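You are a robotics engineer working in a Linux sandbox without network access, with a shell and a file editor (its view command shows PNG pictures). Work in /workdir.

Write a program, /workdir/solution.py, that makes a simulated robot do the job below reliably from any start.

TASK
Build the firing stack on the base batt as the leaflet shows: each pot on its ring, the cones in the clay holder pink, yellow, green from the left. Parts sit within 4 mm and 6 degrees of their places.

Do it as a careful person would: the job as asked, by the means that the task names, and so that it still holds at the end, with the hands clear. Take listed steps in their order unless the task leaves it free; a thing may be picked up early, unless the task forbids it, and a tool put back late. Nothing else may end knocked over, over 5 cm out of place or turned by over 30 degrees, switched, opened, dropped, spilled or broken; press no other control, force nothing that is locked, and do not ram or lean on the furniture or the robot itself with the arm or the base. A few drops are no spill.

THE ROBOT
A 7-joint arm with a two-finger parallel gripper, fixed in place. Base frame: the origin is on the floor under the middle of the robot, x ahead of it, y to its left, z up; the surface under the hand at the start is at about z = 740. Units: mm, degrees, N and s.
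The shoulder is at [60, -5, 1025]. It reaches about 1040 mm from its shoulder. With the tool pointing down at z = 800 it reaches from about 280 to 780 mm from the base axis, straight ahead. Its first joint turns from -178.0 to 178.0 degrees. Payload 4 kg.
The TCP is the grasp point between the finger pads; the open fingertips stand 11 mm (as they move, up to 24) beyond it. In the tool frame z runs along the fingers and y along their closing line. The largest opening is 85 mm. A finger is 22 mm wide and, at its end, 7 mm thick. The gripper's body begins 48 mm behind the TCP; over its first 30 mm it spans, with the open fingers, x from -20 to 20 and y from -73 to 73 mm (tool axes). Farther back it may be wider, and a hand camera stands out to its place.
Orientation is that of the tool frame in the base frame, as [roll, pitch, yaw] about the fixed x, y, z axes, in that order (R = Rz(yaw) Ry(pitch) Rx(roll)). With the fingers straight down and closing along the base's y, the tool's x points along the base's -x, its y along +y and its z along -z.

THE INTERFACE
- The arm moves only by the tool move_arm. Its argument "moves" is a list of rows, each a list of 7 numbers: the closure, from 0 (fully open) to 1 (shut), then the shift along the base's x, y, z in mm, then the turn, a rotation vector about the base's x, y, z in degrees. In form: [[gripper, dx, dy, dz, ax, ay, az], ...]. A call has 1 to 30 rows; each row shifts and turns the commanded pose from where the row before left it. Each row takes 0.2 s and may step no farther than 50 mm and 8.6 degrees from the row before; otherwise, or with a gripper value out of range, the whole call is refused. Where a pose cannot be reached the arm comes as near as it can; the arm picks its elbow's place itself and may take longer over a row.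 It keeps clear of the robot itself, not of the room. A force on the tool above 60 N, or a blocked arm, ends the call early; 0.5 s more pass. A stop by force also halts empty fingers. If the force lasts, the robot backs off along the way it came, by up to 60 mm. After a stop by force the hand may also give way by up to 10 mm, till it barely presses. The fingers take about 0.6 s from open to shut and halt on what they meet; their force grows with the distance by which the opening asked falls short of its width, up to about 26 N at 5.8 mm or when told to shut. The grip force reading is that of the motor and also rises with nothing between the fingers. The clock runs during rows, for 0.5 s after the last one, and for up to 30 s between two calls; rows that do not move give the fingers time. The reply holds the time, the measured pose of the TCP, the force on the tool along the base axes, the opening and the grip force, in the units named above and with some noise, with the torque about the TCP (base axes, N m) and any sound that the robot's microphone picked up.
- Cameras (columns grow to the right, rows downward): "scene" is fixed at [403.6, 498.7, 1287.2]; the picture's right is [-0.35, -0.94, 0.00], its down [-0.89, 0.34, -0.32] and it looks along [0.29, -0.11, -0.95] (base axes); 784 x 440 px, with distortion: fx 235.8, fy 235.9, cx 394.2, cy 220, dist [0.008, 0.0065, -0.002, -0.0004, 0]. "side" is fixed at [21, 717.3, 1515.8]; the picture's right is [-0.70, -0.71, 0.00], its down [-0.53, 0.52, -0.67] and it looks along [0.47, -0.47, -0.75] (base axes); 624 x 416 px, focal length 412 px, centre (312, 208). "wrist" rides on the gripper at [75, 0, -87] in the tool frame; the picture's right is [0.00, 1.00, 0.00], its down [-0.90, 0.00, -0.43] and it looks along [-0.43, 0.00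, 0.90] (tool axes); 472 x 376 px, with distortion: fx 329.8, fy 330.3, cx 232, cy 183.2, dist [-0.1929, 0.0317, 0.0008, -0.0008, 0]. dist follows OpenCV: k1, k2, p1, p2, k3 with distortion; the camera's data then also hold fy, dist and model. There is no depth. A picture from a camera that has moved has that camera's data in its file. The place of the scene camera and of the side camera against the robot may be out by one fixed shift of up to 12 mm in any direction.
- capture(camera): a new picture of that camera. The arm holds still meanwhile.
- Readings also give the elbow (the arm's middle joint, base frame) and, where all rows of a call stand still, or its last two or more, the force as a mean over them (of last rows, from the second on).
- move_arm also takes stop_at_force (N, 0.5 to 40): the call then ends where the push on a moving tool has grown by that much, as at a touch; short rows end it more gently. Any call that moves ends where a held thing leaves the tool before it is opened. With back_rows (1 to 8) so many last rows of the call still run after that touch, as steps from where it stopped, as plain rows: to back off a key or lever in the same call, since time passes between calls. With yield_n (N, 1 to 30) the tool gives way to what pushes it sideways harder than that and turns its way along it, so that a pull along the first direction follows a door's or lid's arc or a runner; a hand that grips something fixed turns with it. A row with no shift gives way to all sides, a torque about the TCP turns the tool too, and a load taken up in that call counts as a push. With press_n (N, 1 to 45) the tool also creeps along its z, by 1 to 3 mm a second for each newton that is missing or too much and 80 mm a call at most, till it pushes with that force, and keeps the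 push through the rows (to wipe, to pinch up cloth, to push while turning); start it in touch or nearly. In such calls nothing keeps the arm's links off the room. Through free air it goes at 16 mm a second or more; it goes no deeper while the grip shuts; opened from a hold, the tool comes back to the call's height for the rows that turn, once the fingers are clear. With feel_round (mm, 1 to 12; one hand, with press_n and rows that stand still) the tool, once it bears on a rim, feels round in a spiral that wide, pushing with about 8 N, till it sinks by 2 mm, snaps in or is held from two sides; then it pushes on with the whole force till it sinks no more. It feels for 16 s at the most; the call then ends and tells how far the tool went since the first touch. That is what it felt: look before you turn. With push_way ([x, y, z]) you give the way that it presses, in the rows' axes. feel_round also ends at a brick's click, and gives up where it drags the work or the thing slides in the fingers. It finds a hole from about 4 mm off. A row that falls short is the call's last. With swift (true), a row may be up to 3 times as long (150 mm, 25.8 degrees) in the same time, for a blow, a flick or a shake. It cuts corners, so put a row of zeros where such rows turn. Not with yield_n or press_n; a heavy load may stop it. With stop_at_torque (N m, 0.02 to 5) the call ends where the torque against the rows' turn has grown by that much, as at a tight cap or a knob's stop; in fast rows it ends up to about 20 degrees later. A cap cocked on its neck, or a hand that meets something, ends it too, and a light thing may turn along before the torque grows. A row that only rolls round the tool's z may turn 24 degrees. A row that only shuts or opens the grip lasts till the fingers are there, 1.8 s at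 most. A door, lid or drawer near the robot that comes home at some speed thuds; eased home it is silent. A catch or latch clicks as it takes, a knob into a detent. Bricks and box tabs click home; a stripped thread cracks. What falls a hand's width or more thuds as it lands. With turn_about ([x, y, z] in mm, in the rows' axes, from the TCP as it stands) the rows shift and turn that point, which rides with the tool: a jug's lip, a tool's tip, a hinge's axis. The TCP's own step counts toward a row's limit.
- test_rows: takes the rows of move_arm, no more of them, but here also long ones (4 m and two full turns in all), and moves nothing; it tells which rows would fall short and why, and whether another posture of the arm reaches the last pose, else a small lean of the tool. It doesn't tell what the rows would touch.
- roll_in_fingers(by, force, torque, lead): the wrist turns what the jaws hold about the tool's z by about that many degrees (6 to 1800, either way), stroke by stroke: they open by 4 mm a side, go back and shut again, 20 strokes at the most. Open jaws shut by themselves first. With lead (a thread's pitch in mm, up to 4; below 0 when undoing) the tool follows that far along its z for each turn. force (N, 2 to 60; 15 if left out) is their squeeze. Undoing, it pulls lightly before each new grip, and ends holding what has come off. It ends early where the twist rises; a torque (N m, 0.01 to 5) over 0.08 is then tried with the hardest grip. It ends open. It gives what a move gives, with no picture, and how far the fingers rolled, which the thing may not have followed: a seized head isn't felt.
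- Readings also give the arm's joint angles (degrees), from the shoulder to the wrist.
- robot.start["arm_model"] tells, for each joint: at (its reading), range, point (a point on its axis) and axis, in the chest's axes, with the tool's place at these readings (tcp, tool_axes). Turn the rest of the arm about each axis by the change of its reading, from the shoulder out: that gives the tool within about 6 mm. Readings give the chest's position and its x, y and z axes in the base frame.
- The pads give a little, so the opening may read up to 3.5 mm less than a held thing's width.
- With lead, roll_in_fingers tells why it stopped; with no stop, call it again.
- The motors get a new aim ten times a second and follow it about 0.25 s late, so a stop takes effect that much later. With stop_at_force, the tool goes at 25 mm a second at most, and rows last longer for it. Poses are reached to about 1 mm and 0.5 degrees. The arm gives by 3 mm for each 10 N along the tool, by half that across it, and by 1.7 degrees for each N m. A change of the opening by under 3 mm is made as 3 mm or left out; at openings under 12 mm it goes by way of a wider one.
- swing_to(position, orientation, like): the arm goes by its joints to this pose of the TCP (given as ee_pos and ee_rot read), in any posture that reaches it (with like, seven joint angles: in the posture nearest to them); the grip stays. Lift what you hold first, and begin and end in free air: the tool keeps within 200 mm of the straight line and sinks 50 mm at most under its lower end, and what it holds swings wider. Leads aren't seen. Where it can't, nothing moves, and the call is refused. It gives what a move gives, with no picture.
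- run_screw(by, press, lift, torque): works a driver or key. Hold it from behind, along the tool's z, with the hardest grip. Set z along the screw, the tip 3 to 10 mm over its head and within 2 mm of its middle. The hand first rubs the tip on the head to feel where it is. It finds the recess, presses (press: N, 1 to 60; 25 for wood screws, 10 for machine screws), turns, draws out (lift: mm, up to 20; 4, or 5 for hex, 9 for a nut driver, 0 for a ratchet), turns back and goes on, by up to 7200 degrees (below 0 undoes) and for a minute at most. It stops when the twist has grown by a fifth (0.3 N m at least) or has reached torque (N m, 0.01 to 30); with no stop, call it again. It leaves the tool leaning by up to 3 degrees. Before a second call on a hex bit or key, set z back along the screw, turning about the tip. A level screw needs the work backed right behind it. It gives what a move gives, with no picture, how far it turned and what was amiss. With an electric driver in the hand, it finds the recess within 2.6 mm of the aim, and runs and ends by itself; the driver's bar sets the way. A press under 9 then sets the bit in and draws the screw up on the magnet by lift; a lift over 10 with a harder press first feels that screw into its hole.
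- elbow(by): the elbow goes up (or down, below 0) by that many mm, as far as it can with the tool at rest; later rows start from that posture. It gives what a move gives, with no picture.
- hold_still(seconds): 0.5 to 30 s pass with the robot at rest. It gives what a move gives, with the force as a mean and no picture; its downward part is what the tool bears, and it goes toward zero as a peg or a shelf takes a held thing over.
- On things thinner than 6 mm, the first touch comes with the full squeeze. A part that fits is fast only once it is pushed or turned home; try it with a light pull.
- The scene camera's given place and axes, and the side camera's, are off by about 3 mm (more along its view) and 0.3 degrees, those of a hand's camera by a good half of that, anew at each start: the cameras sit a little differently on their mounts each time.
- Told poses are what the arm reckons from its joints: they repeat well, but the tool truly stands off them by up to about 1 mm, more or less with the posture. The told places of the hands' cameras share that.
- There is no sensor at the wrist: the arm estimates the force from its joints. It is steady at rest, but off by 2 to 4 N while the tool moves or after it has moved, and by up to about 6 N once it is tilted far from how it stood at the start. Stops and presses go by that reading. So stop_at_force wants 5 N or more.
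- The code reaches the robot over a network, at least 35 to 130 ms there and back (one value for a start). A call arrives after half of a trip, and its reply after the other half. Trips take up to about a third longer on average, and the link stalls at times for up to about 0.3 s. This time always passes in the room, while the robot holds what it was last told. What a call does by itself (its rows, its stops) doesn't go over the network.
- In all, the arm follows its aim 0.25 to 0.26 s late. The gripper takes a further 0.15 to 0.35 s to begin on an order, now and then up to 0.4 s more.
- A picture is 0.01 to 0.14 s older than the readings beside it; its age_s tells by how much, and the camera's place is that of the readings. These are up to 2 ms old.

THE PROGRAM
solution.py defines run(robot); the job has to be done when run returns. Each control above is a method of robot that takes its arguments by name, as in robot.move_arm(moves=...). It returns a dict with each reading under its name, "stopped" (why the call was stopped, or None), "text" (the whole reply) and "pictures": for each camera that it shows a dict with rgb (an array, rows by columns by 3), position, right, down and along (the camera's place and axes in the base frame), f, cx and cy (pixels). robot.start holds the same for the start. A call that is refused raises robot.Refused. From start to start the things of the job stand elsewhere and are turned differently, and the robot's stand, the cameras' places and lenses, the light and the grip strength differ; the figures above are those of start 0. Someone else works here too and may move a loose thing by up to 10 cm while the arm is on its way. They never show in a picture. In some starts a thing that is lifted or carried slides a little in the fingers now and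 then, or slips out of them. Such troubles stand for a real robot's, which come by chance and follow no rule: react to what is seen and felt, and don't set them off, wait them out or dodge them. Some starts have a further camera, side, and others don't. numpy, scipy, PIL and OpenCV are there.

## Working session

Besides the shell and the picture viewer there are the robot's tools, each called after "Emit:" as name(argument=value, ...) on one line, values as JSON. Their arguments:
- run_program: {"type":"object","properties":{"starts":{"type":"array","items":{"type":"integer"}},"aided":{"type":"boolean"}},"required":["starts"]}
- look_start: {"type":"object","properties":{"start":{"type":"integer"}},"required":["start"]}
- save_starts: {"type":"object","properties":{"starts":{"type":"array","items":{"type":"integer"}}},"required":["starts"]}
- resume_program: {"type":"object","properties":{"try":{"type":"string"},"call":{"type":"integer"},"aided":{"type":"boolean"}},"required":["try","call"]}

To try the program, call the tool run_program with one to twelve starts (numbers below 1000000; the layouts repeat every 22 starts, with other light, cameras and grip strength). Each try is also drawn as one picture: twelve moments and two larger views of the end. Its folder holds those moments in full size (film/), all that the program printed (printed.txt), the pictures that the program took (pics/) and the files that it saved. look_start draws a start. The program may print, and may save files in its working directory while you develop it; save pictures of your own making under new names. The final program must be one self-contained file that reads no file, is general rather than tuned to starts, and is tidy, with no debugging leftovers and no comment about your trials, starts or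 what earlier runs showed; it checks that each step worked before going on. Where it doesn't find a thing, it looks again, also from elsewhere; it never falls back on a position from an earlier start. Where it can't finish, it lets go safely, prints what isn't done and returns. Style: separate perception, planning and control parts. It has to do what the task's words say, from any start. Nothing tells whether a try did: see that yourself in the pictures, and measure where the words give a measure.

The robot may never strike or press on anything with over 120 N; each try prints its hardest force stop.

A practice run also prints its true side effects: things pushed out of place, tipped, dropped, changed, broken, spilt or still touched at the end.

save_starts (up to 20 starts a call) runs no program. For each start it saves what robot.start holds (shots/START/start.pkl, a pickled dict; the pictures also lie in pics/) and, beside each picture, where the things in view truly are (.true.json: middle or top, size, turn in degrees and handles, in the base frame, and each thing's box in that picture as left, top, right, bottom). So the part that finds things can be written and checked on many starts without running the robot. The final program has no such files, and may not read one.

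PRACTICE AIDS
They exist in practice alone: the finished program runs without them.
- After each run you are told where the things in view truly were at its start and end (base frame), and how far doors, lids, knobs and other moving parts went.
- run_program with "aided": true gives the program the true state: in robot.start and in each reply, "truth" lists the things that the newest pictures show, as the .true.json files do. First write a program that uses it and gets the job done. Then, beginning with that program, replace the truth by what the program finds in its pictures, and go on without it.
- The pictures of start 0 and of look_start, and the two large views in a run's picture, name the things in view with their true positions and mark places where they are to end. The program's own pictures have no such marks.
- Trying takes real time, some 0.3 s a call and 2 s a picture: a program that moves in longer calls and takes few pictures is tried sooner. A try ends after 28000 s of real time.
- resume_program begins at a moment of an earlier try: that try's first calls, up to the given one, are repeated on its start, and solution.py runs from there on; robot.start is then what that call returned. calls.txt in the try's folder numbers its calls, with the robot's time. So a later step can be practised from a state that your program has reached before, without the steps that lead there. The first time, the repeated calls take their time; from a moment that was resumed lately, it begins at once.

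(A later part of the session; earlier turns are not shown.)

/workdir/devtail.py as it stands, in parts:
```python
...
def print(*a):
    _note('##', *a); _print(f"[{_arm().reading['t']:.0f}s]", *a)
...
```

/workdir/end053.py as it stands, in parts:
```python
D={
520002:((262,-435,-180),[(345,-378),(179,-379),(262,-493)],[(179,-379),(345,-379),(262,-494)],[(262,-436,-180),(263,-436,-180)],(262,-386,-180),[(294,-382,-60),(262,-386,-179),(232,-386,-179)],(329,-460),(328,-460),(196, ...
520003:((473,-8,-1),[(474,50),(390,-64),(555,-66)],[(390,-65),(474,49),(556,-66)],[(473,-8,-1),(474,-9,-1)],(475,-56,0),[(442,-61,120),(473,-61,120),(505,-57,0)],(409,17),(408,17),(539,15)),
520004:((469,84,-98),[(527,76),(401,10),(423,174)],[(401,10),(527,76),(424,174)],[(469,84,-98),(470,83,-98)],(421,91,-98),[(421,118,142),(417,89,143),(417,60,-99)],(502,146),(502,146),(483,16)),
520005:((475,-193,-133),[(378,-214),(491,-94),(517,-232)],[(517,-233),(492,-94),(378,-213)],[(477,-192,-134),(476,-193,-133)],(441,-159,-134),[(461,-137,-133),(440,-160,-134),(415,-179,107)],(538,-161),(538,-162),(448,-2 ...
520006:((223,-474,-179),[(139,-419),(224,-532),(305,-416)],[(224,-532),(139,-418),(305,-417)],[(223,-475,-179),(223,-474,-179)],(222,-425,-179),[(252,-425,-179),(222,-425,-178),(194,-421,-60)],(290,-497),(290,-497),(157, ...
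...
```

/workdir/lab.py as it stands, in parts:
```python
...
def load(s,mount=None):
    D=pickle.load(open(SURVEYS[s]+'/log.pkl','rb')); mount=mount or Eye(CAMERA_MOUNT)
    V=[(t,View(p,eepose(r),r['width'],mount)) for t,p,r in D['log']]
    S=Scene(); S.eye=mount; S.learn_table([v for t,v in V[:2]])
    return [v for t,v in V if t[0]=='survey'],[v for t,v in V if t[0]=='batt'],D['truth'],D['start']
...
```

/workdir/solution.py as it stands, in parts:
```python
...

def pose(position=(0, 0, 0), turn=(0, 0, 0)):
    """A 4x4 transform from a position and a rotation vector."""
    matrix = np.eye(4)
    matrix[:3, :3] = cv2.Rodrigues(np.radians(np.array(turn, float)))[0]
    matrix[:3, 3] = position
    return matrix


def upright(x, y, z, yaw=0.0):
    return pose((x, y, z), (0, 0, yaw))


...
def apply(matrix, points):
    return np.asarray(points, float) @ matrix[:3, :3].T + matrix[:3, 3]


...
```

View /workdir/v/end0.png

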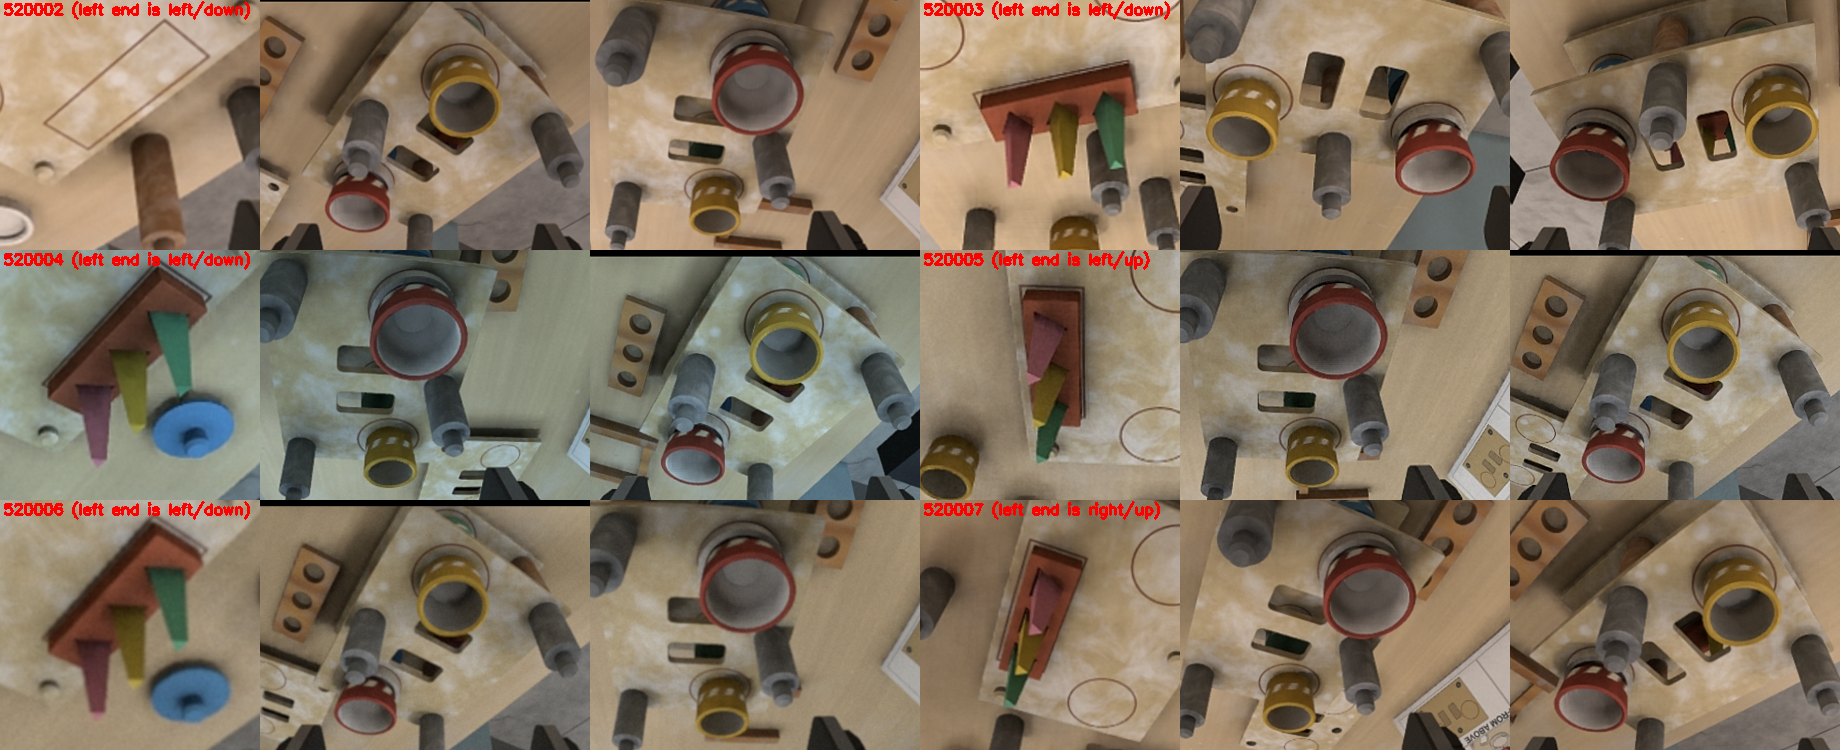

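View /workdir/v/end1.png

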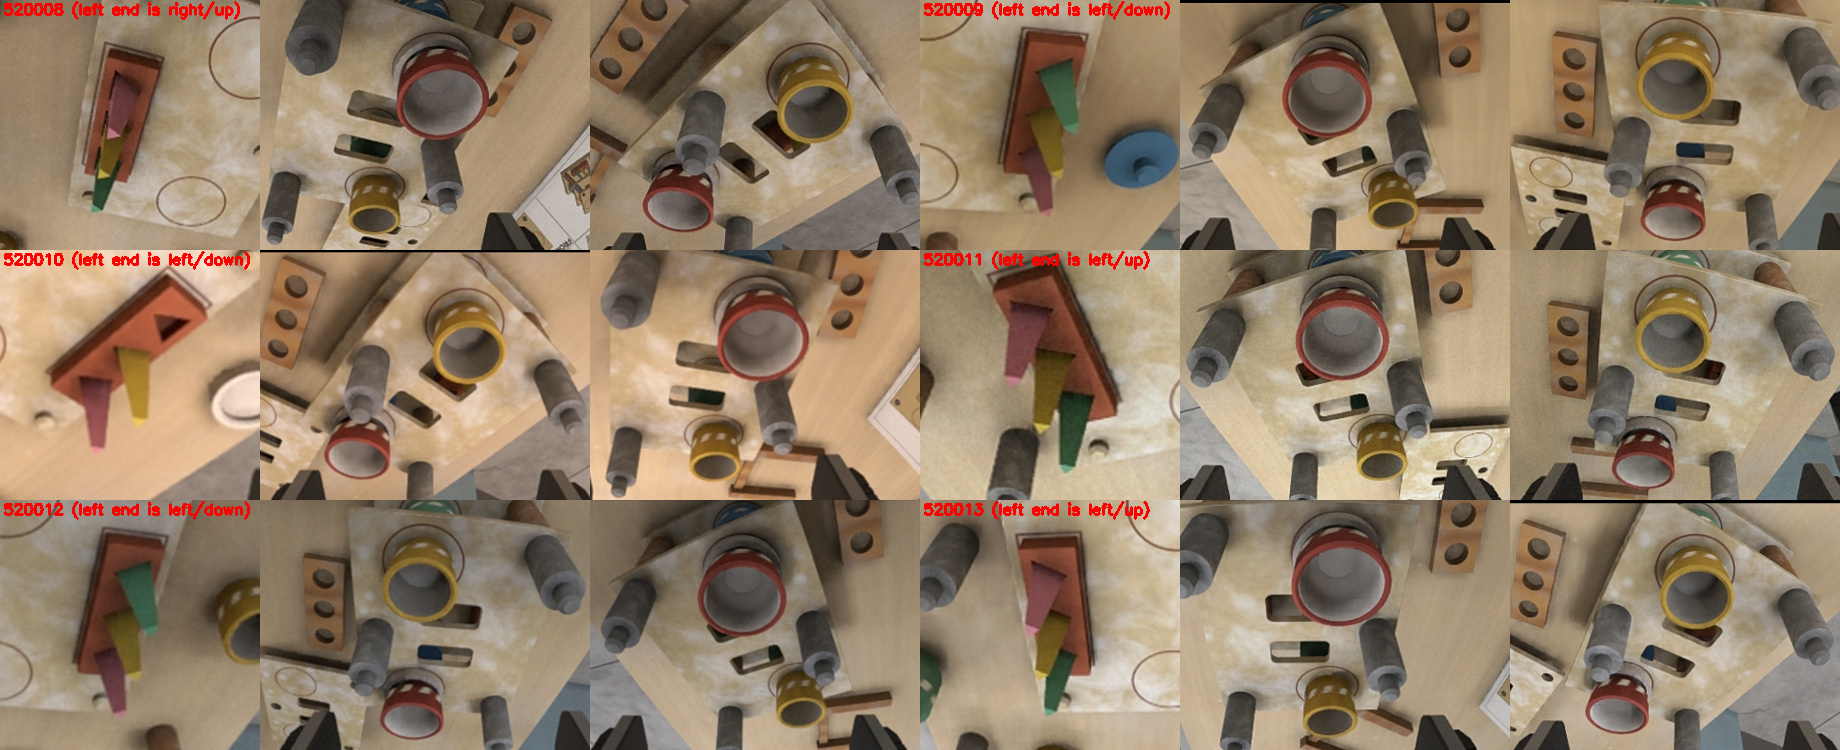

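```bash
cd /workdir && cat > endpics2.py <<'EOF'
import glob,json,cv2,numpy as np
from solution import *
from end053 import D
def pics(s):
    return [(json.load(open(f)),f[:-4]+'png') for f in sorted(glob.glob(f'runs/053_start{s}/pics/*_wrist.json'),key=lambda f:int(f.split('/')[-1].split('_')[0]))]
def proj(j,P):
    R=np.array([j['right'],j['down'],j['along']]); Q=(np.atleast_2d(P)-j['position'])@R.T
    K=np.array([[j['f'],0,j['cx']],[0,j['fy'],j['cy']],[0,0,1]]); return cv2.projectPoints(Q,np.zeros(3),np.zeros(3),K,np.array(j['dist'],float))[0][:,0]
def crop(j,f,B,pts,size):
    im=cv2.imread(f); px=proj(j,apply(B,pts)); c=(px.min(0)+px.max(0))/2; w=max(np.ptp(px[:,0]),np.ptp(px[:,1])*size[0]/size[1])*1.05
    M=cv2.getRotationMatrix2D(tuple(map(float,c)),0,size[0]/w); M[:,2]+=np.array(size)/2-c
    return cv2.warpAffine(im,M,size,flags=cv2.INTER_CUBIC)
rows=[]
for s in (520002,520010):
    b=D[s][0]; B=upright(b[0],b[1],740,b[2]); P=pics(s); insp=[]
    for i in range(len(P)-1):
        ok=[]
        for k in(0,1):
            j=P[i+k][0]; ref=P[-2:]; ok.append(min(np.linalg.norm(np.array(j['along'])-r[0]['along'])+np.linalg.norm(np.array(j['right'])-r[0]['right'])+np.linalg.norm((np.array(j['position'])-r[0]['position'])[:2])/100 for r in ref)<.6)
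        if all(ok) and np.linalg.norm(np.array(P[i][0]['position'])-P[i+1][0]['position'])>100: insp.append(i)
    print(s,insp,len(P))
    t=[crop(*P[a],B,[(-70,-80,16),(70,-80,16),(-70,-20,70),(70,-20,70)],(260,250)) for a in insp][:7]
    for a,x in zip(insp,t): cv2.putText(x,f'{s} pic {a}',(3,14),0,.5,(0,0,255),2)
    t+=[np.zeros_like(t[0])]*(7-len(t)); rows.append(np.hstack(t))
cv2.imwrite('v/end2.png',np.vstack(rows))
EOF
python3 endpics2.py; ls runs/053_start520003; cat runs/053_start520003/printed.txt | head -40; grep -n "HOLDER_PLACE\|TOLERANCE\|SLACK" solution.py | head -30
```

```text
520002 [25, 34, 64, 108, 117, 141, 171, 180] 182
520010 [38, 54, 98, 107, 151, 160] 162
calls.txt
film
film.png
pics
printed.txt
solution.py
The stack is built.
294:HOLDER_PLACE = (0, -49.2)
379:                   lines=rings(17.2) + [slab(101, 37, 17.2, HOLDER_PLACE)])
437:    Step("holder", HOLDER, "batt", (*HOLDER_PLACE, 16), leeway=1.4),
```

View /workdir/v/end2.png

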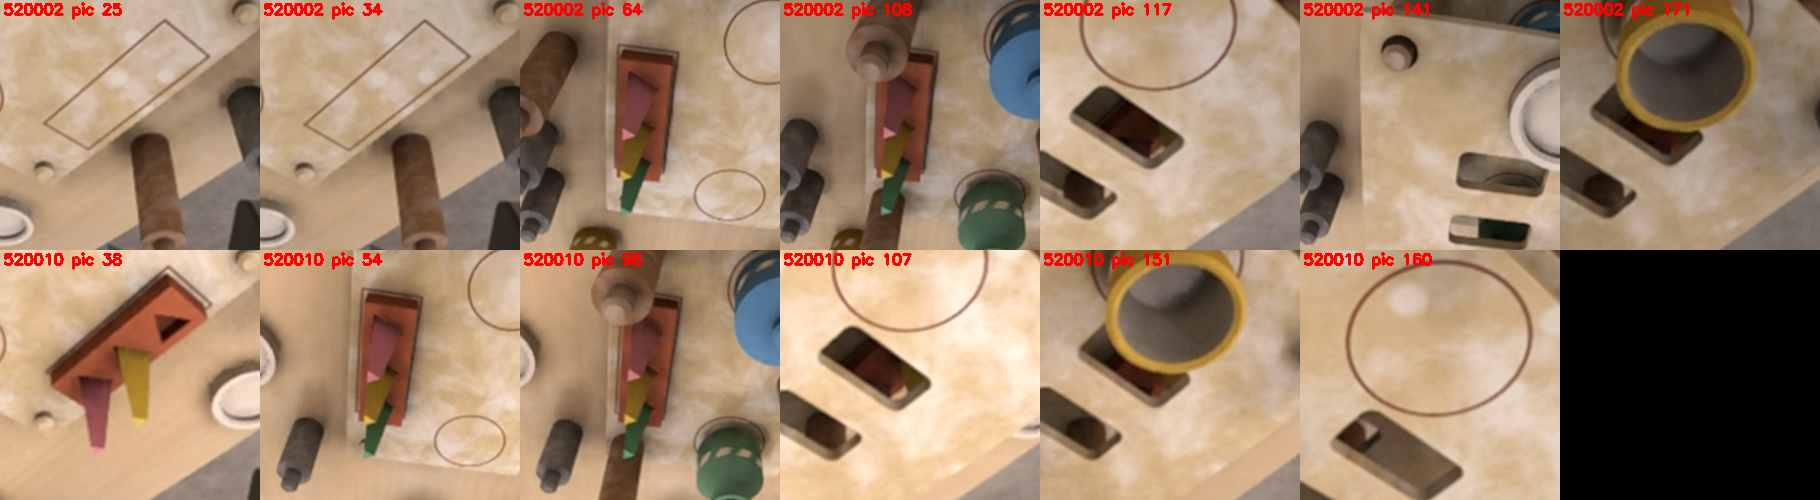

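```bash
cd /workdir && sed -n 405,470p solution.py && sed -n 1690,2055p solution.py
```

```text
JAR = Kind("jar", JAR_SHAPE, (-0.4, -0.4), MIDDLING, grip_width=52, grip_heights=(12, 22, 30), tips=(90, 180))
LID = Kind("lid", LID_SHAPE, (-0.54, -0.48), MIDDLING, grip_width=18, grip_heights=(13,))
VASE = Kind("vase", VASE_SHAPE, (-0.42, 0.02), MIDDLING, grip_width=50, grip_heights=(22, 30), tips=(90,))
BOWL = Kind("bowl", BOWL_SHAPE, (0.4, -0.02), MIDDLING, grip_width=56, grip_heights=(15, 22), tips=(85, 55, 180))
CUP = Kind("cup", CUP_SHAPE, (0.06, 0.42), MIDDLING, grip_width=46, grip_heights=(12, 20, 28), tips=(87, 180))
DISH = Kind("dish", DISH_SHAPE, (-0.08, -0.15), LIGHT, grip_width=56, grip_heights=(3,))
TALL_PROP = Kind("tall prop", prop(78), (0.13, 0.05), DARK, grip_width=27, grip_heights=(50, 60), tips=(90,))
SHORT_PROP = Kind("short prop", prop(50), (-0.09, -0.17), DARK, grip_width=27, grip_heights=(24, 34), tips=(90,))

LOOSE_THINGS = [SHELF, SHELF, HOLDER, RACK, LID, JAR, VASE, BOWL, CUP, DISH,
                *[TALL_PROP] * 3, *[SHORT_PROP] * 3, *CONES]


@dataclass(eq=False)
class Step:
    """One part of the leaflet and its place in the frame of an earlier part."""
    name: str
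    kind: Kind
    base: str
    place: tuple
    entry: float = 0.0   # how far it sinks onto a peg or into a socket
    follow: float = 0.5  # how much of its base's error it takes over
    leeway: float = 2.1  # how far off it may be set down at the first try

    @property
    def on_batt(self):
        """Its place in the batt's frame."""
        return sum((step.on_batt for step in STEPS if step.name == self.base), np.array(self.place, float))


CORNERS = ("left", "right", "back")
STEPS = [
    Step("holder", HOLDER, "batt", (*HOLDER_PLACE, 16), leeway=1.4),
    *[Step(kind.name, kind, "holder", (*socket, 5), 9, follow=1, leeway=2.5) for kind, socket in zip(CONES, SOCKETS)],
    Step("jar", JAR, "batt", (*RINGS[0], 16)),
    Step("vase", VASE, "batt", (*RINGS[1], 16)),
    Step("lid", LID, "jar", (0, 0, 35), 7),
    *[Step(corner + " tall prop", TALL_PROP, "batt", (*peg, 16), 8) for corner, peg in zip(CORNERS, PEGS)],
    Step("lower shelf", SHELF, "batt", (0, 0, 94), 16),
    Step("dish", DISH, "lower shelf", (*RINGS[0], 8)),
    Step("cup", CUP, "lower shelf", (*RINGS[1], 8)),
    Step("bowl", BOWL, "dish", (0, 0, 5), 6),
    *[Step(corner + " short prop", SHORT_PROP, corner + " tall prop", (0, 0, 86), 8) for corner in CORNERS],
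    Step("top shelf", SHELF, "batt", (0, 0, 152), 16),
]


# ======================================================================================
# Perception: pictures
# ======================================================================================

PICTURE_SIZE = (560, 430)
PICTURE_MIDDLE = np.array(PICTURE_SIZE) / 2


def log_colours(rgb):
    """Brightness, red over green and green over blue, as logarithms."""
    mix = np.array([[1 / 3, 1 / 3, 1 / 3], [1, -1, 0], [0, 1, -1]], np.float32)
    return cv2.transform(np.log(np.maximum(rgb, 0) + 4), mix)


def sample(image, pixels, method=cv2.INTER_LINEAR):
    return cv2.remap(image, pixels.astype(np.float32), None, method)


@dataclass
                continue
            gone = [other for other in neighbours if other in scene.parts and scene.is_gone(other, view)]
            neighbours = [other for other in neighbours if other not in gone]
            for other in gone:
                scout.find_again(other)
            if not gone and agrees(part.kind, part.pose, expected, 4, 6):
                return grasp
        raise Setback(f"the {part.kind.name} does not stay in place")

    def give_up(self, part, grasp, reason):
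        """Backs off from a part that is not as it was taken to be; it has to be looked for again."""
        self.scene.forget(part)
        self.let_go(grasp.opening)
        raise Setback(reason)

    def take(self, part, grasp):
        """Reaches for the part, looks whether it is still there, grips it and lifts it."""
        arm, scene, expected = self.arm, self.scene, part.pose
        tool = expected @ grasp.grip
        if not arm.follow([backed(tool, APPROACH - 15)], [tool], step=8, stop_at_force=TOUCH + 2):
            self.planner.failed.append(tool)
            if np.linalg.norm(arm.tool[:3, 3] - tool[:3, 3]) > 2:
                self.give_up(part, grasp, f"the hand met something on its way to the {part.kind.name}")
        view = self.scout.look()
        gone = traces_of(part, [view], scene.parts) and scene.track(part, [view], RESTING, 4) < GONE
        if gone or not agrees(part.kind, part.pose, expected, 4, 12):
            self.give_up(part, grasp, f"the {part.kind.name} has moved")
        arm.set_opening(grasp.width - 12 if part.fallen and grasp.width > 25 else 0)  # so that a miss shoves nothing
        if abs(arm.width - grasp.width + 1) > (8 if part.fallen else 4.5):
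            self.planner.failed.append(tool)
            self.give_up(part, grasp, f"the fingers missed the {part.kind.name}")
        arm.opening = 0
        scene.track(part, [self.scout.look()], GRIPPED, 3)
        self.load, self.grip, self.width, self.taken_from = part, inverse(part.pose) @ arm.tool, arm.width, part.pose
        arm.follow([shifted(arm.aim, LIFT * UP)], step=14)
        self.check_load()

    def check_load(self):
        """Moves the load's model along with the hand, and notices if the fingers are empty."""
        part = self.load
        part.pose = self.arm.tool @ inverse(self.grip)
        if self.arm.lost_hold:
            self.scene.forget(part)
            self.let_go(0)
            raise Setback(f"the {part.kind.name} slipped out of the fingers")

    def let_go(self, opening):
        arm, self.load = self.arm, None
        arm.set_opening(opening)
        arm.follow([backed(arm.aim, APPROACH)], step=20)

    def carry(self, place, height):
        """Brings the load this high over a place."""
        arrived = self.scout.travel(shifted(place, height * UP) @ self.grip, 0, self.load)
        self.check_load()
        if not arrived:
            self.planner.failed.append(place @ self.grip)
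            raise Setback(f"the arm did not get the {self.load.kind.name} to its place")

    def sight(self):
        """Measures how the load sits in the fingers. Returns the view."""
        self.check_load()
        view = self.scout.look()
        if self.scene.track_held(self.load, view, self.width - self.arm.width) > CLEAR:
            self.width = self.arm.width
        self.grip = inverse(self.load.pose) @ view.tool
        return view

    def tool_over(self, place, height):
        """The tool's pose that holds the load this high over a place."""
        return shifted(self.load.kind.nearest_twin(place, self.load.pose), height * UP) @ self.grip

    def lower(self, place, height, nudge=(0, 0)):
        """Lowers the load from this height till it touches. Then it is not below its place, whatever was seen."""
        over, under = (shifted(self.tool_over(place, level), (*nudge, 0)) for level in (height, -12))
        touched = not self.arm.follow([over], [under], step=2, stop_at_force=TOUCH)
        self.check_load()
        if touched:
            self.load.pose = shifted(self.load.pose, max(place[2, 3] - self.load.pose[2, 3], 0) * UP)
            self.grip = inverse(self.load.pose) @ self.arm.tool

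    def seat(self, locate, entry):
        """Lowers the load on the place that `locate` finds in a view. Returns whether it went home."""
        arm, place = self.arm, locate(self.sight())
        for nudge in NUDGES:
            for _ in range(3):
                arm.follow([self.tool_over(place, entry + 4)], step=10)
                place = locate(self.sight())
                if np.linalg.norm((self.tool_over(place, entry + 4) - arm.tool)[:3, 3]) < 1.5:
                    break
            self.lower(place, entry + 2, nudge)
            place = locate(self.sight())
            if agrees(self.load.kind, self.load.pose, place, 2.2, 4, height=max(entry / 2, 3)):
                return True
            arm.follow([shifted(arm.aim, 5 * UP)])
        return False

    def release(self):
        """Lets go of the load and backs off. Returns a view of it."""
        self.let_go(self.arm.width + RELEASE_PLAY)
        return self.scout.look()

    def set_aside(self, place):
        """Sets the load down where nothing has to fit."""
        arm, part = self.arm, self.load
        self.carry(place, LIFT)
        self.sight()
        arm.follow([self.tool_over(place, 16)], step=10)
        self.lower(place, 16)
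        self.scene.track(part, [self.release()], SET_DOWN, 4)

    def slide(self, part, grasp):
        """Bears on a part with the fingers astride it, and slides it along."""
        arm, tool = self.arm, part.pose @ grasp.grip
        arm.follow([backed(tool, 10), shifted(tool, 3 * UP)], step=10)
        arm.follow([shifted(tool, -10 * UP)], step=2, stop_at_force=TOUCH)
        grip = inverse(part.pose) @ arm.aim
        path = [between(part.pose, grasp.goal, k) @ grip for k in np.linspace(0.1, 1, 10)]
        arm.follow(path, step=5, press_n=TOUCH, push_way=[0, 0, -1])
        arm.aim, part.pose = arm.tool, grasp.goal
        arm.follow([shifted(arm.aim, 12 * UP)], step=6)
        self.scene.forget(part)
        self.let_go(grasp.opening)

    def move_aside(self, part, grasp):
        if grasp.width:
            self.take(part, grasp)
            self.set_aside(grasp.goal)
        else:
            self.slide(part, grasp)

    def put_back(self):
        """Frees the hand: the load goes back where it came from, or else down where it is."""
        try:
            if self.load:
                self.set_aside(self.taken_from)
        except Setback:
            if self.load:
                drop = self.load.surface[:, 2].min() - self.scene.table + 10
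                self.arm.follow([shifted(self.arm.aim, -drop * UP)], step=4, stop_at_force=TOUCH)
                self.scene.forget(self.load)
                self.release()


# ======================================================================================
# Control: building the stack
# ======================================================================================

TRIES_PER_STEP, SETBACKS_IN_ALL = 7, 20


class Builder:
    """Works through the leaflet's steps, and goes back to any part that does not sit right."""

    def __init__(self, robot):
        self.scout = Scout(robot)
        self.handler, self.scene = Handler(self.scout), self.scout.scene
        self.parts = {}   # the part that each step uses, by the step's name
        self.done = set()
        self.tries = collections.Counter()

    @property
    def open_steps(self):
        return [step for step in STEPS if step.name not in self.done]

    @property
    def exposed_steps(self):
        """The finished steps whose parts no shelf covers, latest first."""
        finished = [step for step in reversed(STEPS) if step.name in self.done]
        return list(itertools.takewhile(lambda step: step.kind is not SHELF, finished)) or finished[:1]

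    @property
    def stack(self):
        return [self.parts["batt"]] + [self.parts[step.name] for step in STEPS if step.name in self.done]

    def part_for(self, step):
        if step.name not in self.parts:
            spare = [part for part in self.scene.parts if part.kind is step.kind and part not in self.parts.values()]
            self.parts[step.name] = spare[0] if spare else Part(step.kind, self.parts["batt"].pose)
        return self.parts[step.name]

    def place_of(self, step):
        """Where a step's part belongs: between its place on the batt and that on its own base."""
        batt, base = self.parts["batt"].pose, self.parts[step.base]
        on_batt = batt @ pose(step.on_batt)
        on_base = base.kind.nearest_twin(base.pose, batt) @ pose(step.place)
        return between(on_batt, on_base, step.follow)

    def locate(self, step, view):
        """The step's place, after the stack has been measured in this view."""
        if not self.scene.track_together(self.stack, [view]):
            raise Setback("the stack is not where it was")
        base = self.parts[step.base]
        if base.kind is not BATT and self.scene.plain_views(base, [view]):
            self.scene.track(base, [view], SETTLED, 2)
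        elif base.kind is HOLDER:  # no search: half hidden, it looks much like its outline on the batt
            self.scene.track(base, [view], SETTLED)
        return self.place_of(step)

    def sits_right(self, step, slack=0.0):
        """Whether a step's part is well inside the tolerance; the margin narrows with each try."""
        shift = min(step.leeway + 0.4 * (self.tries[step] - 1) + slack, 3.4)
        turn = 12 if step.kind in CONES else 4.5  # a cone's turn is hard to see, and is set by its socket
        return agrees(step.kind, self.parts[step.name].pose, self.place_of(step), shift, turn, height=3.5)

    def resting_on(self, step):
        return [later for later in STEPS if later.base == step.name and later.name in self.done]

    def reopen(self, step):
        for later in self.resting_on(step):
            self.reopen(later)
        self.done.discard(step.name)

    def loose_parts(self, apart_from=None):
        fixed = [apart_from, *self.stack]
        return [part for part in self.scene.parts if part not in fixed and part.kind is not STAND]

    def strays(self):
        """The loose parts on or over the batt that are in the next step's way: a shelf alone, or else all, top down."""
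        step, frame = self.open_steps[0], inverse(self.parts["batt"].pose)
        wanted = self.part_for(step)
        loose = self.loose_parts(wanted if step.kind is not SHELF or self.sits_right(step, slack=2) else None)
        over = [part for part in loose
                if (np.abs(apply(frame @ part.pose, part.kind.shape.core)) < BATT_SHAPE.box[1])[:, :2].all(1).any()]
        over.sort(key=lambda part: -part.surface[:, 2].max())
        return [part for part in over if part.kind is SHELF][:1] or over

    def put_aside(self, part):
        """Moves a part to a free spot. Returns whether there was a grasp for that."""
        grasp = self.handler.approach(part, None, self.loose_parts(part))
        if grasp:
            self.done -= {name for name in self.done if self.parts[name] is part}
            self.handler.move_aside(part, grasp)
        return grasp is not None

    def make_room(self, part):
        """Puts aside the nearest neighbour of a part that the hand cannot get at. Returns whether there was one."""
        topmost = [self.parts[step.name] for step in self.exposed_steps if not self.resting_on(step)]
        gaps = {other: other.gap(part.surface).min() for other in self.loose_parts(part) + topmost}
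        near = [other for other in sorted(gaps, key=gaps.get) if gaps[other] < 55 and other.kind is not SHELF]
        return any(map(self.put_aside, near))

    def find_lost(self):
        """Looks for the parts that went missing, latest first; those that sit right count as done again."""
        lost = [step for step in STEPS if step.name in self.parts and self.parts[step.name] not in self.scene.parts]
        found = [step for step in reversed(lost) if self.scout.find_again(self.parts[step.name], self.place_of(step))]
        for step in reversed(found):
            if step.kind is not SHELF and step.base in {"batt", *self.done} and self.sits_right(step, slack=0.5):
                self.done.add(step.name)

    def clear_batt(self):
        """Finds what went astray and takes it off the stack."""
        for _ in range(6):
            self.find_lost()
            strays = self.strays()
            if not strays:
                return
            moved_off = [stray for stray in strays if self.put_aside(stray)]
            if not moved_off and not self.make_room(strays[0]):
                self.scene.forget(strays[0])
                raise Setback(f"the {strays[0].kind.name} cannot be taken off the stack")
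            if strays[0].kind is SHELF:
                self.inspect()

    def build(self, step):
        """Brings a step's part to its place, by way of the bare table where one grasp cannot do it."""
        handler, part = self.handler, self.part_for(step)
        for _ in range(7):
            grasp = handler.approach(part, self.place_of(step), self.loose_parts(part))
            if not grasp:
                self.make_room(part)
                self.scene.forget(part)
                raise Setback(f"no grasp suits the {part.kind.name}")
            if self.sits_right(step, slack=-0.5):
                return
            if not grasp.stopover:
                break
            handler.move_aside(part, grasp)
        else:
            raise Setback(f"the {part.kind.name} does not come to lie within reach")
        handler.take(part, grasp)
        handler.carry(grasp.goal, step.entry + LIFT)
        if not handler.seat(functools.partial(self.locate, step), step.entry):
            self.scout.planner.failed.append(grasp.goal @ grasp.grip)
            raise Setback(f"the {step.name} does not go home")
        view = handler.release()
        self.locate(step, view)
        if self.scene.track(part, [view], SET_DOWN, 3) < CONFIRMED or not self.sits_right(step):
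            raise Setback(f"the {step.name} does not sit right")

    def find_stack(self):
        """Finds the batt anew, and moves the models of all that stands on it along."""
        batt, *carried = self.stack
        before = batt.pose
        self.scene.parts = [part for part in self.scene.parts if part not in carried]
        if not self.scout.find_again(batt, before):
            self.scene.parts.append(batt)
        for part in carried:
            part.pose = batt.pose @ inverse(before) @ part.pose
        self.scene.parts += carried

    def measure_stack(self):
        """Looks at the stack from both sides and follows it, also where it has been moved. Returns the views."""
        for _ in range(2):
            heights = [part.middle[2] for part in self.stack]
            middle = np.append(self.parts["batt"].middle[:2], (min(heights) + max(heights)) / 2)
            views = self.scout.look_at(middle, 290, (105, 255), tilt=20)
            if self.scene.track_together(self.stack, views) or self.scene.track_together(self.stack[:1], views):
                break
            self.find_stack()
        return views

    def inspect(self):
        """Reopens the steps of uncovered parts that are out of place, or that the views do not bear out."""
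        views, doubted, shaken = self.measure_stack(), [], set()
        from_close_by = {part: part.pose for part in self.stack}
        for part in self.stack:
            self.scene.track(part, views, SETTLED, 2 if part.kind is HOLDER else 0)
        for step in self.exposed_steps:
            part = self.parts[step.name]
            plain = self.scene.plain_views(part, views)
            trusted = self.scene.track(part, plain, SET_DOWN, 3) > CLEAR if plain else step.name not in shaken
            if not trusted and not self.resting_on(step):
                doubted.append(part)
            if part in doubted or not self.sits_right(step, slack=1.2):
                print(f"Inspection: the {step.name} is {'in doubt' if part in doubted else 'out of place'}.")
                self.reopen(step)
                shaken.add(step.base)
        for part in doubted:
            self.scene.forget(part)
        for part in self.stack:
            part.pose = from_close_by[part]

    def advance(self):
        """Does the first open step. Inspects the stack once the holder is full, and before and after each shelf."""
        self.clear_batt()
        step = self.open_steps[0]
        self.tries[step] += 1
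        self.build(step)
        self.done.add(step.name)
        if step.kind is CONES[-1] or SHELF in [following.kind for following in [step] + self.open_steps[:1]]:
            self.inspect()

    def run(self):
        """Advances till the stack is whole. After a setback it frees the hand and takes stock."""
        self.parts["batt"], setbacks = self.scout.survey(), 0
        while self.open_steps and self.tries[self.open_steps[0]] < TRIES_PER_STEP and setbacks < SETBACKS_IN_ALL:
            try:
                self.advance()
            except Setback as setback:
                print(f"Setback: {setback}.")
                setbacks += 1
                self.handler.put_back()
                self.find_lost()
                self.inspect()


def run(robot):
    builder = Builder(robot)
    try:
        builder.run()
    except (Setback, robot.Refused) as reason:
        print(f"Giving up: {reason}.")
        builder.handler.put_back()
    missing = ", ".join(step.name for step in builder.open_steps)
    print(f"Not done: {missing}." if missing else "The stack is built.")
```

```bash
cd /workdir && head -120 runs/053_start520003/calls.txt | cut -c1-200; ls *.py | head -80
```

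```text
1 0.1 s capture
2 3.1 s move_arm
3 3.2 s capture
4 5.4 s move_arm
5 5.4 s capture
6 7.6 s move_arm
7 7.7 s capture
8 9.9 s move_arm
9 9.9 s capture
10 15.5 s move_arm
11 15.6 s capture
12 17.9 s move_arm
13 17.9 s capture
14 20.1 s move_arm
15 20.2 s capture
16 22.4 s move_arm
17 22.4 s capture
18 24.6 s move_arm
19 24.7 s capture
20 27.0 s move_arm
21 27.0 s capture
22 32.6 s move_arm
23 32.7 s capture
24 34.9 s move_arm
25 34.9 s capture
26 41.6 s move_arm
27 41.6 s capture
28 45.2 s move_arm
29 45.3 s capture
30 48.9 s move_arm
31 48.9 s capture
32 70.7 s move_arm
33 70.7 s capture
34 74.5 s move_arm
35 74.6 s capture
36 76.3 s move_arm
37 76.3 s capture
38 78.0 s move_arm
39 82.8 s move_arm
40 82.8 s capture
41 84.4 s move_arm
42 84.5 s capture
43 86.6 s move_arm
44 86.6 s capture
45 87.8 s move_arm
46 89.6 s move_arm
47 89.6 s capture
48 92.6 s move_arm
49 92.7 s capture
50 96.5 s move_arm
51 96.6 s capture
52 97.8 s move_arm
53 97.8 s capture
54 99.5 s move_arm
55 102.9 s move_arm
56 102.9 s capture
57 104.8 s move_arm
58 104.9 s capture
59 108.1 s move_arm
60 108.2 s capture
61 109.5 s move_arm
62 111.4 s move_arm
63 111.4 s capture
64 112.4 s move_arm
65 115.7 s move_arm
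66 115.7 s capture
67 119.6 s move_arm
68 119.6 s capture
69 120.8 s move_arm
70 120.9 s capture
71 122.5 s move_arm
72 126.3 s move_arm
73 126.4 s capture
74 128.2 s move_arm
75 128.3 s capture
76 131.7 s move_arm
77 131.7 s capture
78 132.9 s move_arm
79 134.7 s move_arm
80 134.7 s capture
81 135.9 s move_arm
82 138.5 s move_arm
83 138.5 s capture
84 142.4 s move_arm
85 142.4 s capture
86 143.8 s move_arm
87 143.9 s capture
88 145.5 s move_arm
89 149.3 s move_arm
90 149.4 s capture
91 151.2 s move_arm
92 151.2 s capture
93 154.4 s move_arm
94 154.5 s capture
95 155.8 s move_arm
96 157.6 s move_arm
97 157.6 s capture
98 158.5 s move_arm
99 160.9 s move_arm
100 160.9 s capture
101 165.9 s move_arm
102 165.9 s capture
103 170.7 s move_arm
104 170.7 s capture
105 174.5 s move_arm
106 174.6 s capture
107 176.3 s move_arm
108 176.3 s capture
109 177.9 s move_arm
110 180.3 s move_arm
111 180.4 s capture
112 182.0 s move_arm
113 182.1 s capture
114 184.4 s move_arm
115 184.4 s capture
116 185.7 s move_arm
117 187.4 s move_arm
118 187.5 s capture
119 188.9 s move_arm
120 192.7 s move_arm
core0.py
dev.py
devtail.py
ed.py
end049.py
end053.py
endcheck.py
endpics.py
endpics2.py
ev.py
ev2.py
ev3.py
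exp1.py
faults.py
faults2.py
faults3.py
faults4.py
faults5.py
faults6.py
geo.py
lab.py
main_explore.py
main_survey.py
resume7.py
sheet.py
solution.py
solution_049.py
state.py
t1.py
t10.py
t11.py
t12.py
t13.py
t14.py
t15.py
t16.py
t17.py
t18.py
t19.py
t2.py
t20.py
t21.py
t22.py
t23.py
t24.py
t25.py
t26.py
t27.py
t28.py
t29.py
t3.py
t30.py
t31.py
t32.py
t33.py
t34.py
t35.py
t36.py
t37.py
t38.py
t39.py
t4.py
t40.py
t41.py
t42.py
t43.py
t44.py
t45.py
t46.py
t47.py
t48.py
t49.py
t5.py
t50.py
t51.py
t52.py
t53.py
t54.py
t55.py
t56.py
```

```bash
cd /workdir && ls runs/053_start520003/pics | grep wrist.png | sort -n | head -60 | tr '\n' ' '; echo; sed -n 285,404p solution.py
```

```text
000_wrist.png 001_wrist.png 003_wrist.png 006_wrist.png 008_wrist.png 010_wrist.png 013_wrist.png 015_wrist.png 017_wrist.png 020_wrist.png 022_wrist.png 024_wrist.png 027_wrist.png 029_wrist.png 032_wrist.png 034_wrist.png 037_wrist.png 040_wrist.png 042_wrist.png 045_wrist.png 049_wrist.png 051_wrist.png 053_wrist.png 057_wrist.png 059_wrist.png 062_wrist.png 064_wrist.png 068_wrist.png 070_wrist.png 072_wrist.png 076_wrist.png 080_wrist.png 082_wrist.png 084_wrist.png 088_wrist.png 090_wrist.png 093_wrist.png 096_wrist.png 099_wrist.png 102_wrist.png 104_wrist.png 107_wrist.png 110_wrist.png 112_wrist.png 115_wrist.png 119_wrist.png 121_wrist.png 124_wrist.png 126_wrist.png 128_wrist.png 132_wrist.png 134_wrist.png 136_wrist.png 139_wrist.png 143_wrist.png 145_wrist.png 147_wrist.png 151_wrist.png 153_wrist.png 155_wrist.png 


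# ======================================================================================
# Models: the parts and the leaflet's steps
# ======================================================================================

TABLE_HEIGHT = 740.0
PEGS = [(-83, -57), (83, -57), (0, 58)]
RINGS = [(-66.2, 24.2), (66.2, 24.2)]
HOLDER_PLACE = (0, -49.2)
SOCKETS = [(-30, -3.1), (0, -3.1), (30, -3.1)]


@dataclass(eq=False)
class Kind:
    """What a sort of part looks like and where it is gripped."""
    name: str
    shape: Shape
    tint: tuple               # log red over green and green over blue, against the table
    brightness: tuple         # range of log brightness, against the table
    period: int = 0           # the turn after which it looks the same; 0 for round things
    raised: float = 0.0       # how high its stand holds it over the table
    grip_width: float = 0.0
    grip_heights: tuple = ()  # where the fingertips may be, best first
    grip_yaws: tuple = tuple(range(0, 360, 15))
    grip_rolls: tuple = (0,)  # sideways leans, for a part that cannot be gripped from just any side
    tips: tuple = ()          # the tilts in which it can lie once it has fallen over

    def resting(self, tilt):
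        """Its pose when it rests on a level top with this tilt, with its middle over the origin."""
        tipped = pose(turn=(tilt, 0, 0)) @ pose(-self.shape.middle)
        return shifted(tipped, -apply(tipped, self.shape.surface)[:, 2].min() * UP)

    def twins(self, place):
        """The poses in which it fills the same place."""
        return [place @ upright(0, 0, 0, turn) for turn in range(0, 360, self.period or 15)]

    def nearest_twin(self, place, actual):
        turn = yaw_of(inverse(place) @ actual)
        return place @ upright(0, 0, 0, turn - wrap(turn, self.period) if self.period else turn)


@dataclass(eq=False)
class Part:
    kind: Kind
    pose: np.ndarray

    @property
    def middle(self):
        return apply(self.pose, self.kind.shape.middle)

    @property
    def weight(self):
        """Its centre of mass."""
        return apply(self.pose, self.kind.shape.core.mean(0))

    @property
    def surface(self):
        return apply(self.pose, self.kind.shape.surface)

    @property
    def fallen(self):
        return bool(self.kind.tips) and tilt_of(self.pose) > 45

    def gap(self, points):
        return self.kind.shape.gap(apply(inverse(self.pose), points))


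def agrees(kind, actual, place, shift, turn, height=4.0):
    """Whether a part's pose is within these limits of a place."""
    place = kind.nearest_twin(place, actual)
    offset = actual[:3, 3] - place[:3, 3]
    return (np.linalg.norm(offset[:2]) < shift and abs(offset[2]) < height
            and np.linalg.norm(turn_of(inverse(place) @ actual)) < turn)


def pot(levels, bore, floor=5):
    return Shape([Loft(levels)], [Loft([(floor, bore), (levels[-1][0], bore)])])


def prop(length):
    peg = Loft([(length, 6.5), (length + 14, 6.5), (length + 16, 4.7)], spacing=1.5)
    return Shape([Loft([(0, 13.5), (length, 13.5)], spacing=2), peg])


def slab(width, depth, height, at=(0, 0), chamfer=0.0, floor=0.0):
    return Loft([(floor, 1), (height, 1)], rectangle(width, depth, chamfer), at, spacing=3)


def rings(height):
    return [Loft([(0, 28), (height, 28)], at=at) for at in RINGS]


BATT_SHAPE = Shape([slab(200, 150, 16)] + [Loft([(16, 6), (22.5, 6), (24, 4.5)], at=at) for at in PEGS],
                   lines=rings(17.2) + [slab(101, 37, 17.2, HOLDER_PLACE)])
SHELF_SHAPE = Shape([slab(200, 150, 8)], [Loft([(-1, 8.2), (8, 8.2)], at=at, spacing=1.5) for at in PEGS]
                    + [slab(24, 48, 8, (x, 0), chamfer=2, floor=-1) for x in (-22, 22)], rings(9.2))
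STAND_SHAPE = Shape([slab(16, 120, 18, (x, 1)) for x in (-60, 60)] + [slab(104, 16, 18, (0, -47))])
HOLDER_SHAPE = Shape([slab(96, 32, 14)], [Loft([(5, 22.1), (14, 22.1)], TRIANGLE, at, 1.5) for at in SOCKETS])
RACK_SHAPE = Shape([slab(124, 44, 12)], [Loft([(-1, 12), (12, 12)], at=(x, 0)) for x in (-40, 0, 40)])
CONE_SHAPE = Shape([Loft([(0, 18.6), (9.6, 19.5), (58, 7.85)], TRIANGLE, spacing=1.5)])
DISH_SHAPE = Shape([Loft([(0, 26.5), (2, 28), (11, 28)])], [Loft([(5, 22), (9, 22)]), Loft([(9, 22), (11, 24)])])
LID_SHAPE = Shape([Loft([(0, 18.5), (2, 20), (7, 20)]), Loft([(7, 27), (10, 27)]),
                   Loft([(10, 7), (24, 9), (27, 7)], spacing=1.5)])
JAR_SHAPE = pot([(0, 22), (4.5, 26), (42, 26)], 22)
VASE_SHAPE = pot([(0, 18), (12.3, 25), (42, 25), (54.7, 13.5), (66, 15)], 10.9)
BOWL_SHAPE = pot([(0, 16), (6, 17.5), (14.4, 26), (36, 28)], 24.1, floor=8)
CUP_SHAPE = pot([(0, 17.6), (5, 21), (38.7, 23)], 18.9)

DARK, MIDDLING, LIGHT = (-1.1, -0.2), (-1.0, 0.05), (-0.15, 0.6)
BATT = Kind("batt", BATT_SHAPE, (-0.05, -0.08), LIGHT, period=360)
RACK = Kind("cone rack", RACK_SHAPE, (0.13, 0.15), MIDDLING, period=180)
STAND = Kind("shelf stand", STAND_SHAPE, (0.13, 0.15), MIDDLING, period=360)
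SHELF = Kind("shelf", SHELF_SHAPE, (-0.05, -0.08), LIGHT, period=360, raised=18,
             grip_width=20, grip_heights=(-3, 2.5), grip_yaws=(90, 270))
HOLDER = Kind("cone holder", HOLDER_SHAPE, (0.43, 0.1), MIDDLING, period=360,
              grip_width=32, grip_heights=(3,), grip_yaws=(0, 180), grip_rolls=(0, 7, -7, 13, -13))
CONES = [Kind(name + " cone", CONE_SHAPE, tint, MIDDLING, period=120,
              grip_width=17, grip_heights=(22, 30), grip_yaws=tuple(range(30, 360, 60)), tips=(94,))
         for name, tint in (("pink", (0.37, -0.25)), ("yellow", (0.06, 0.7)), ("green", (-0.53, 0.07)))]
```

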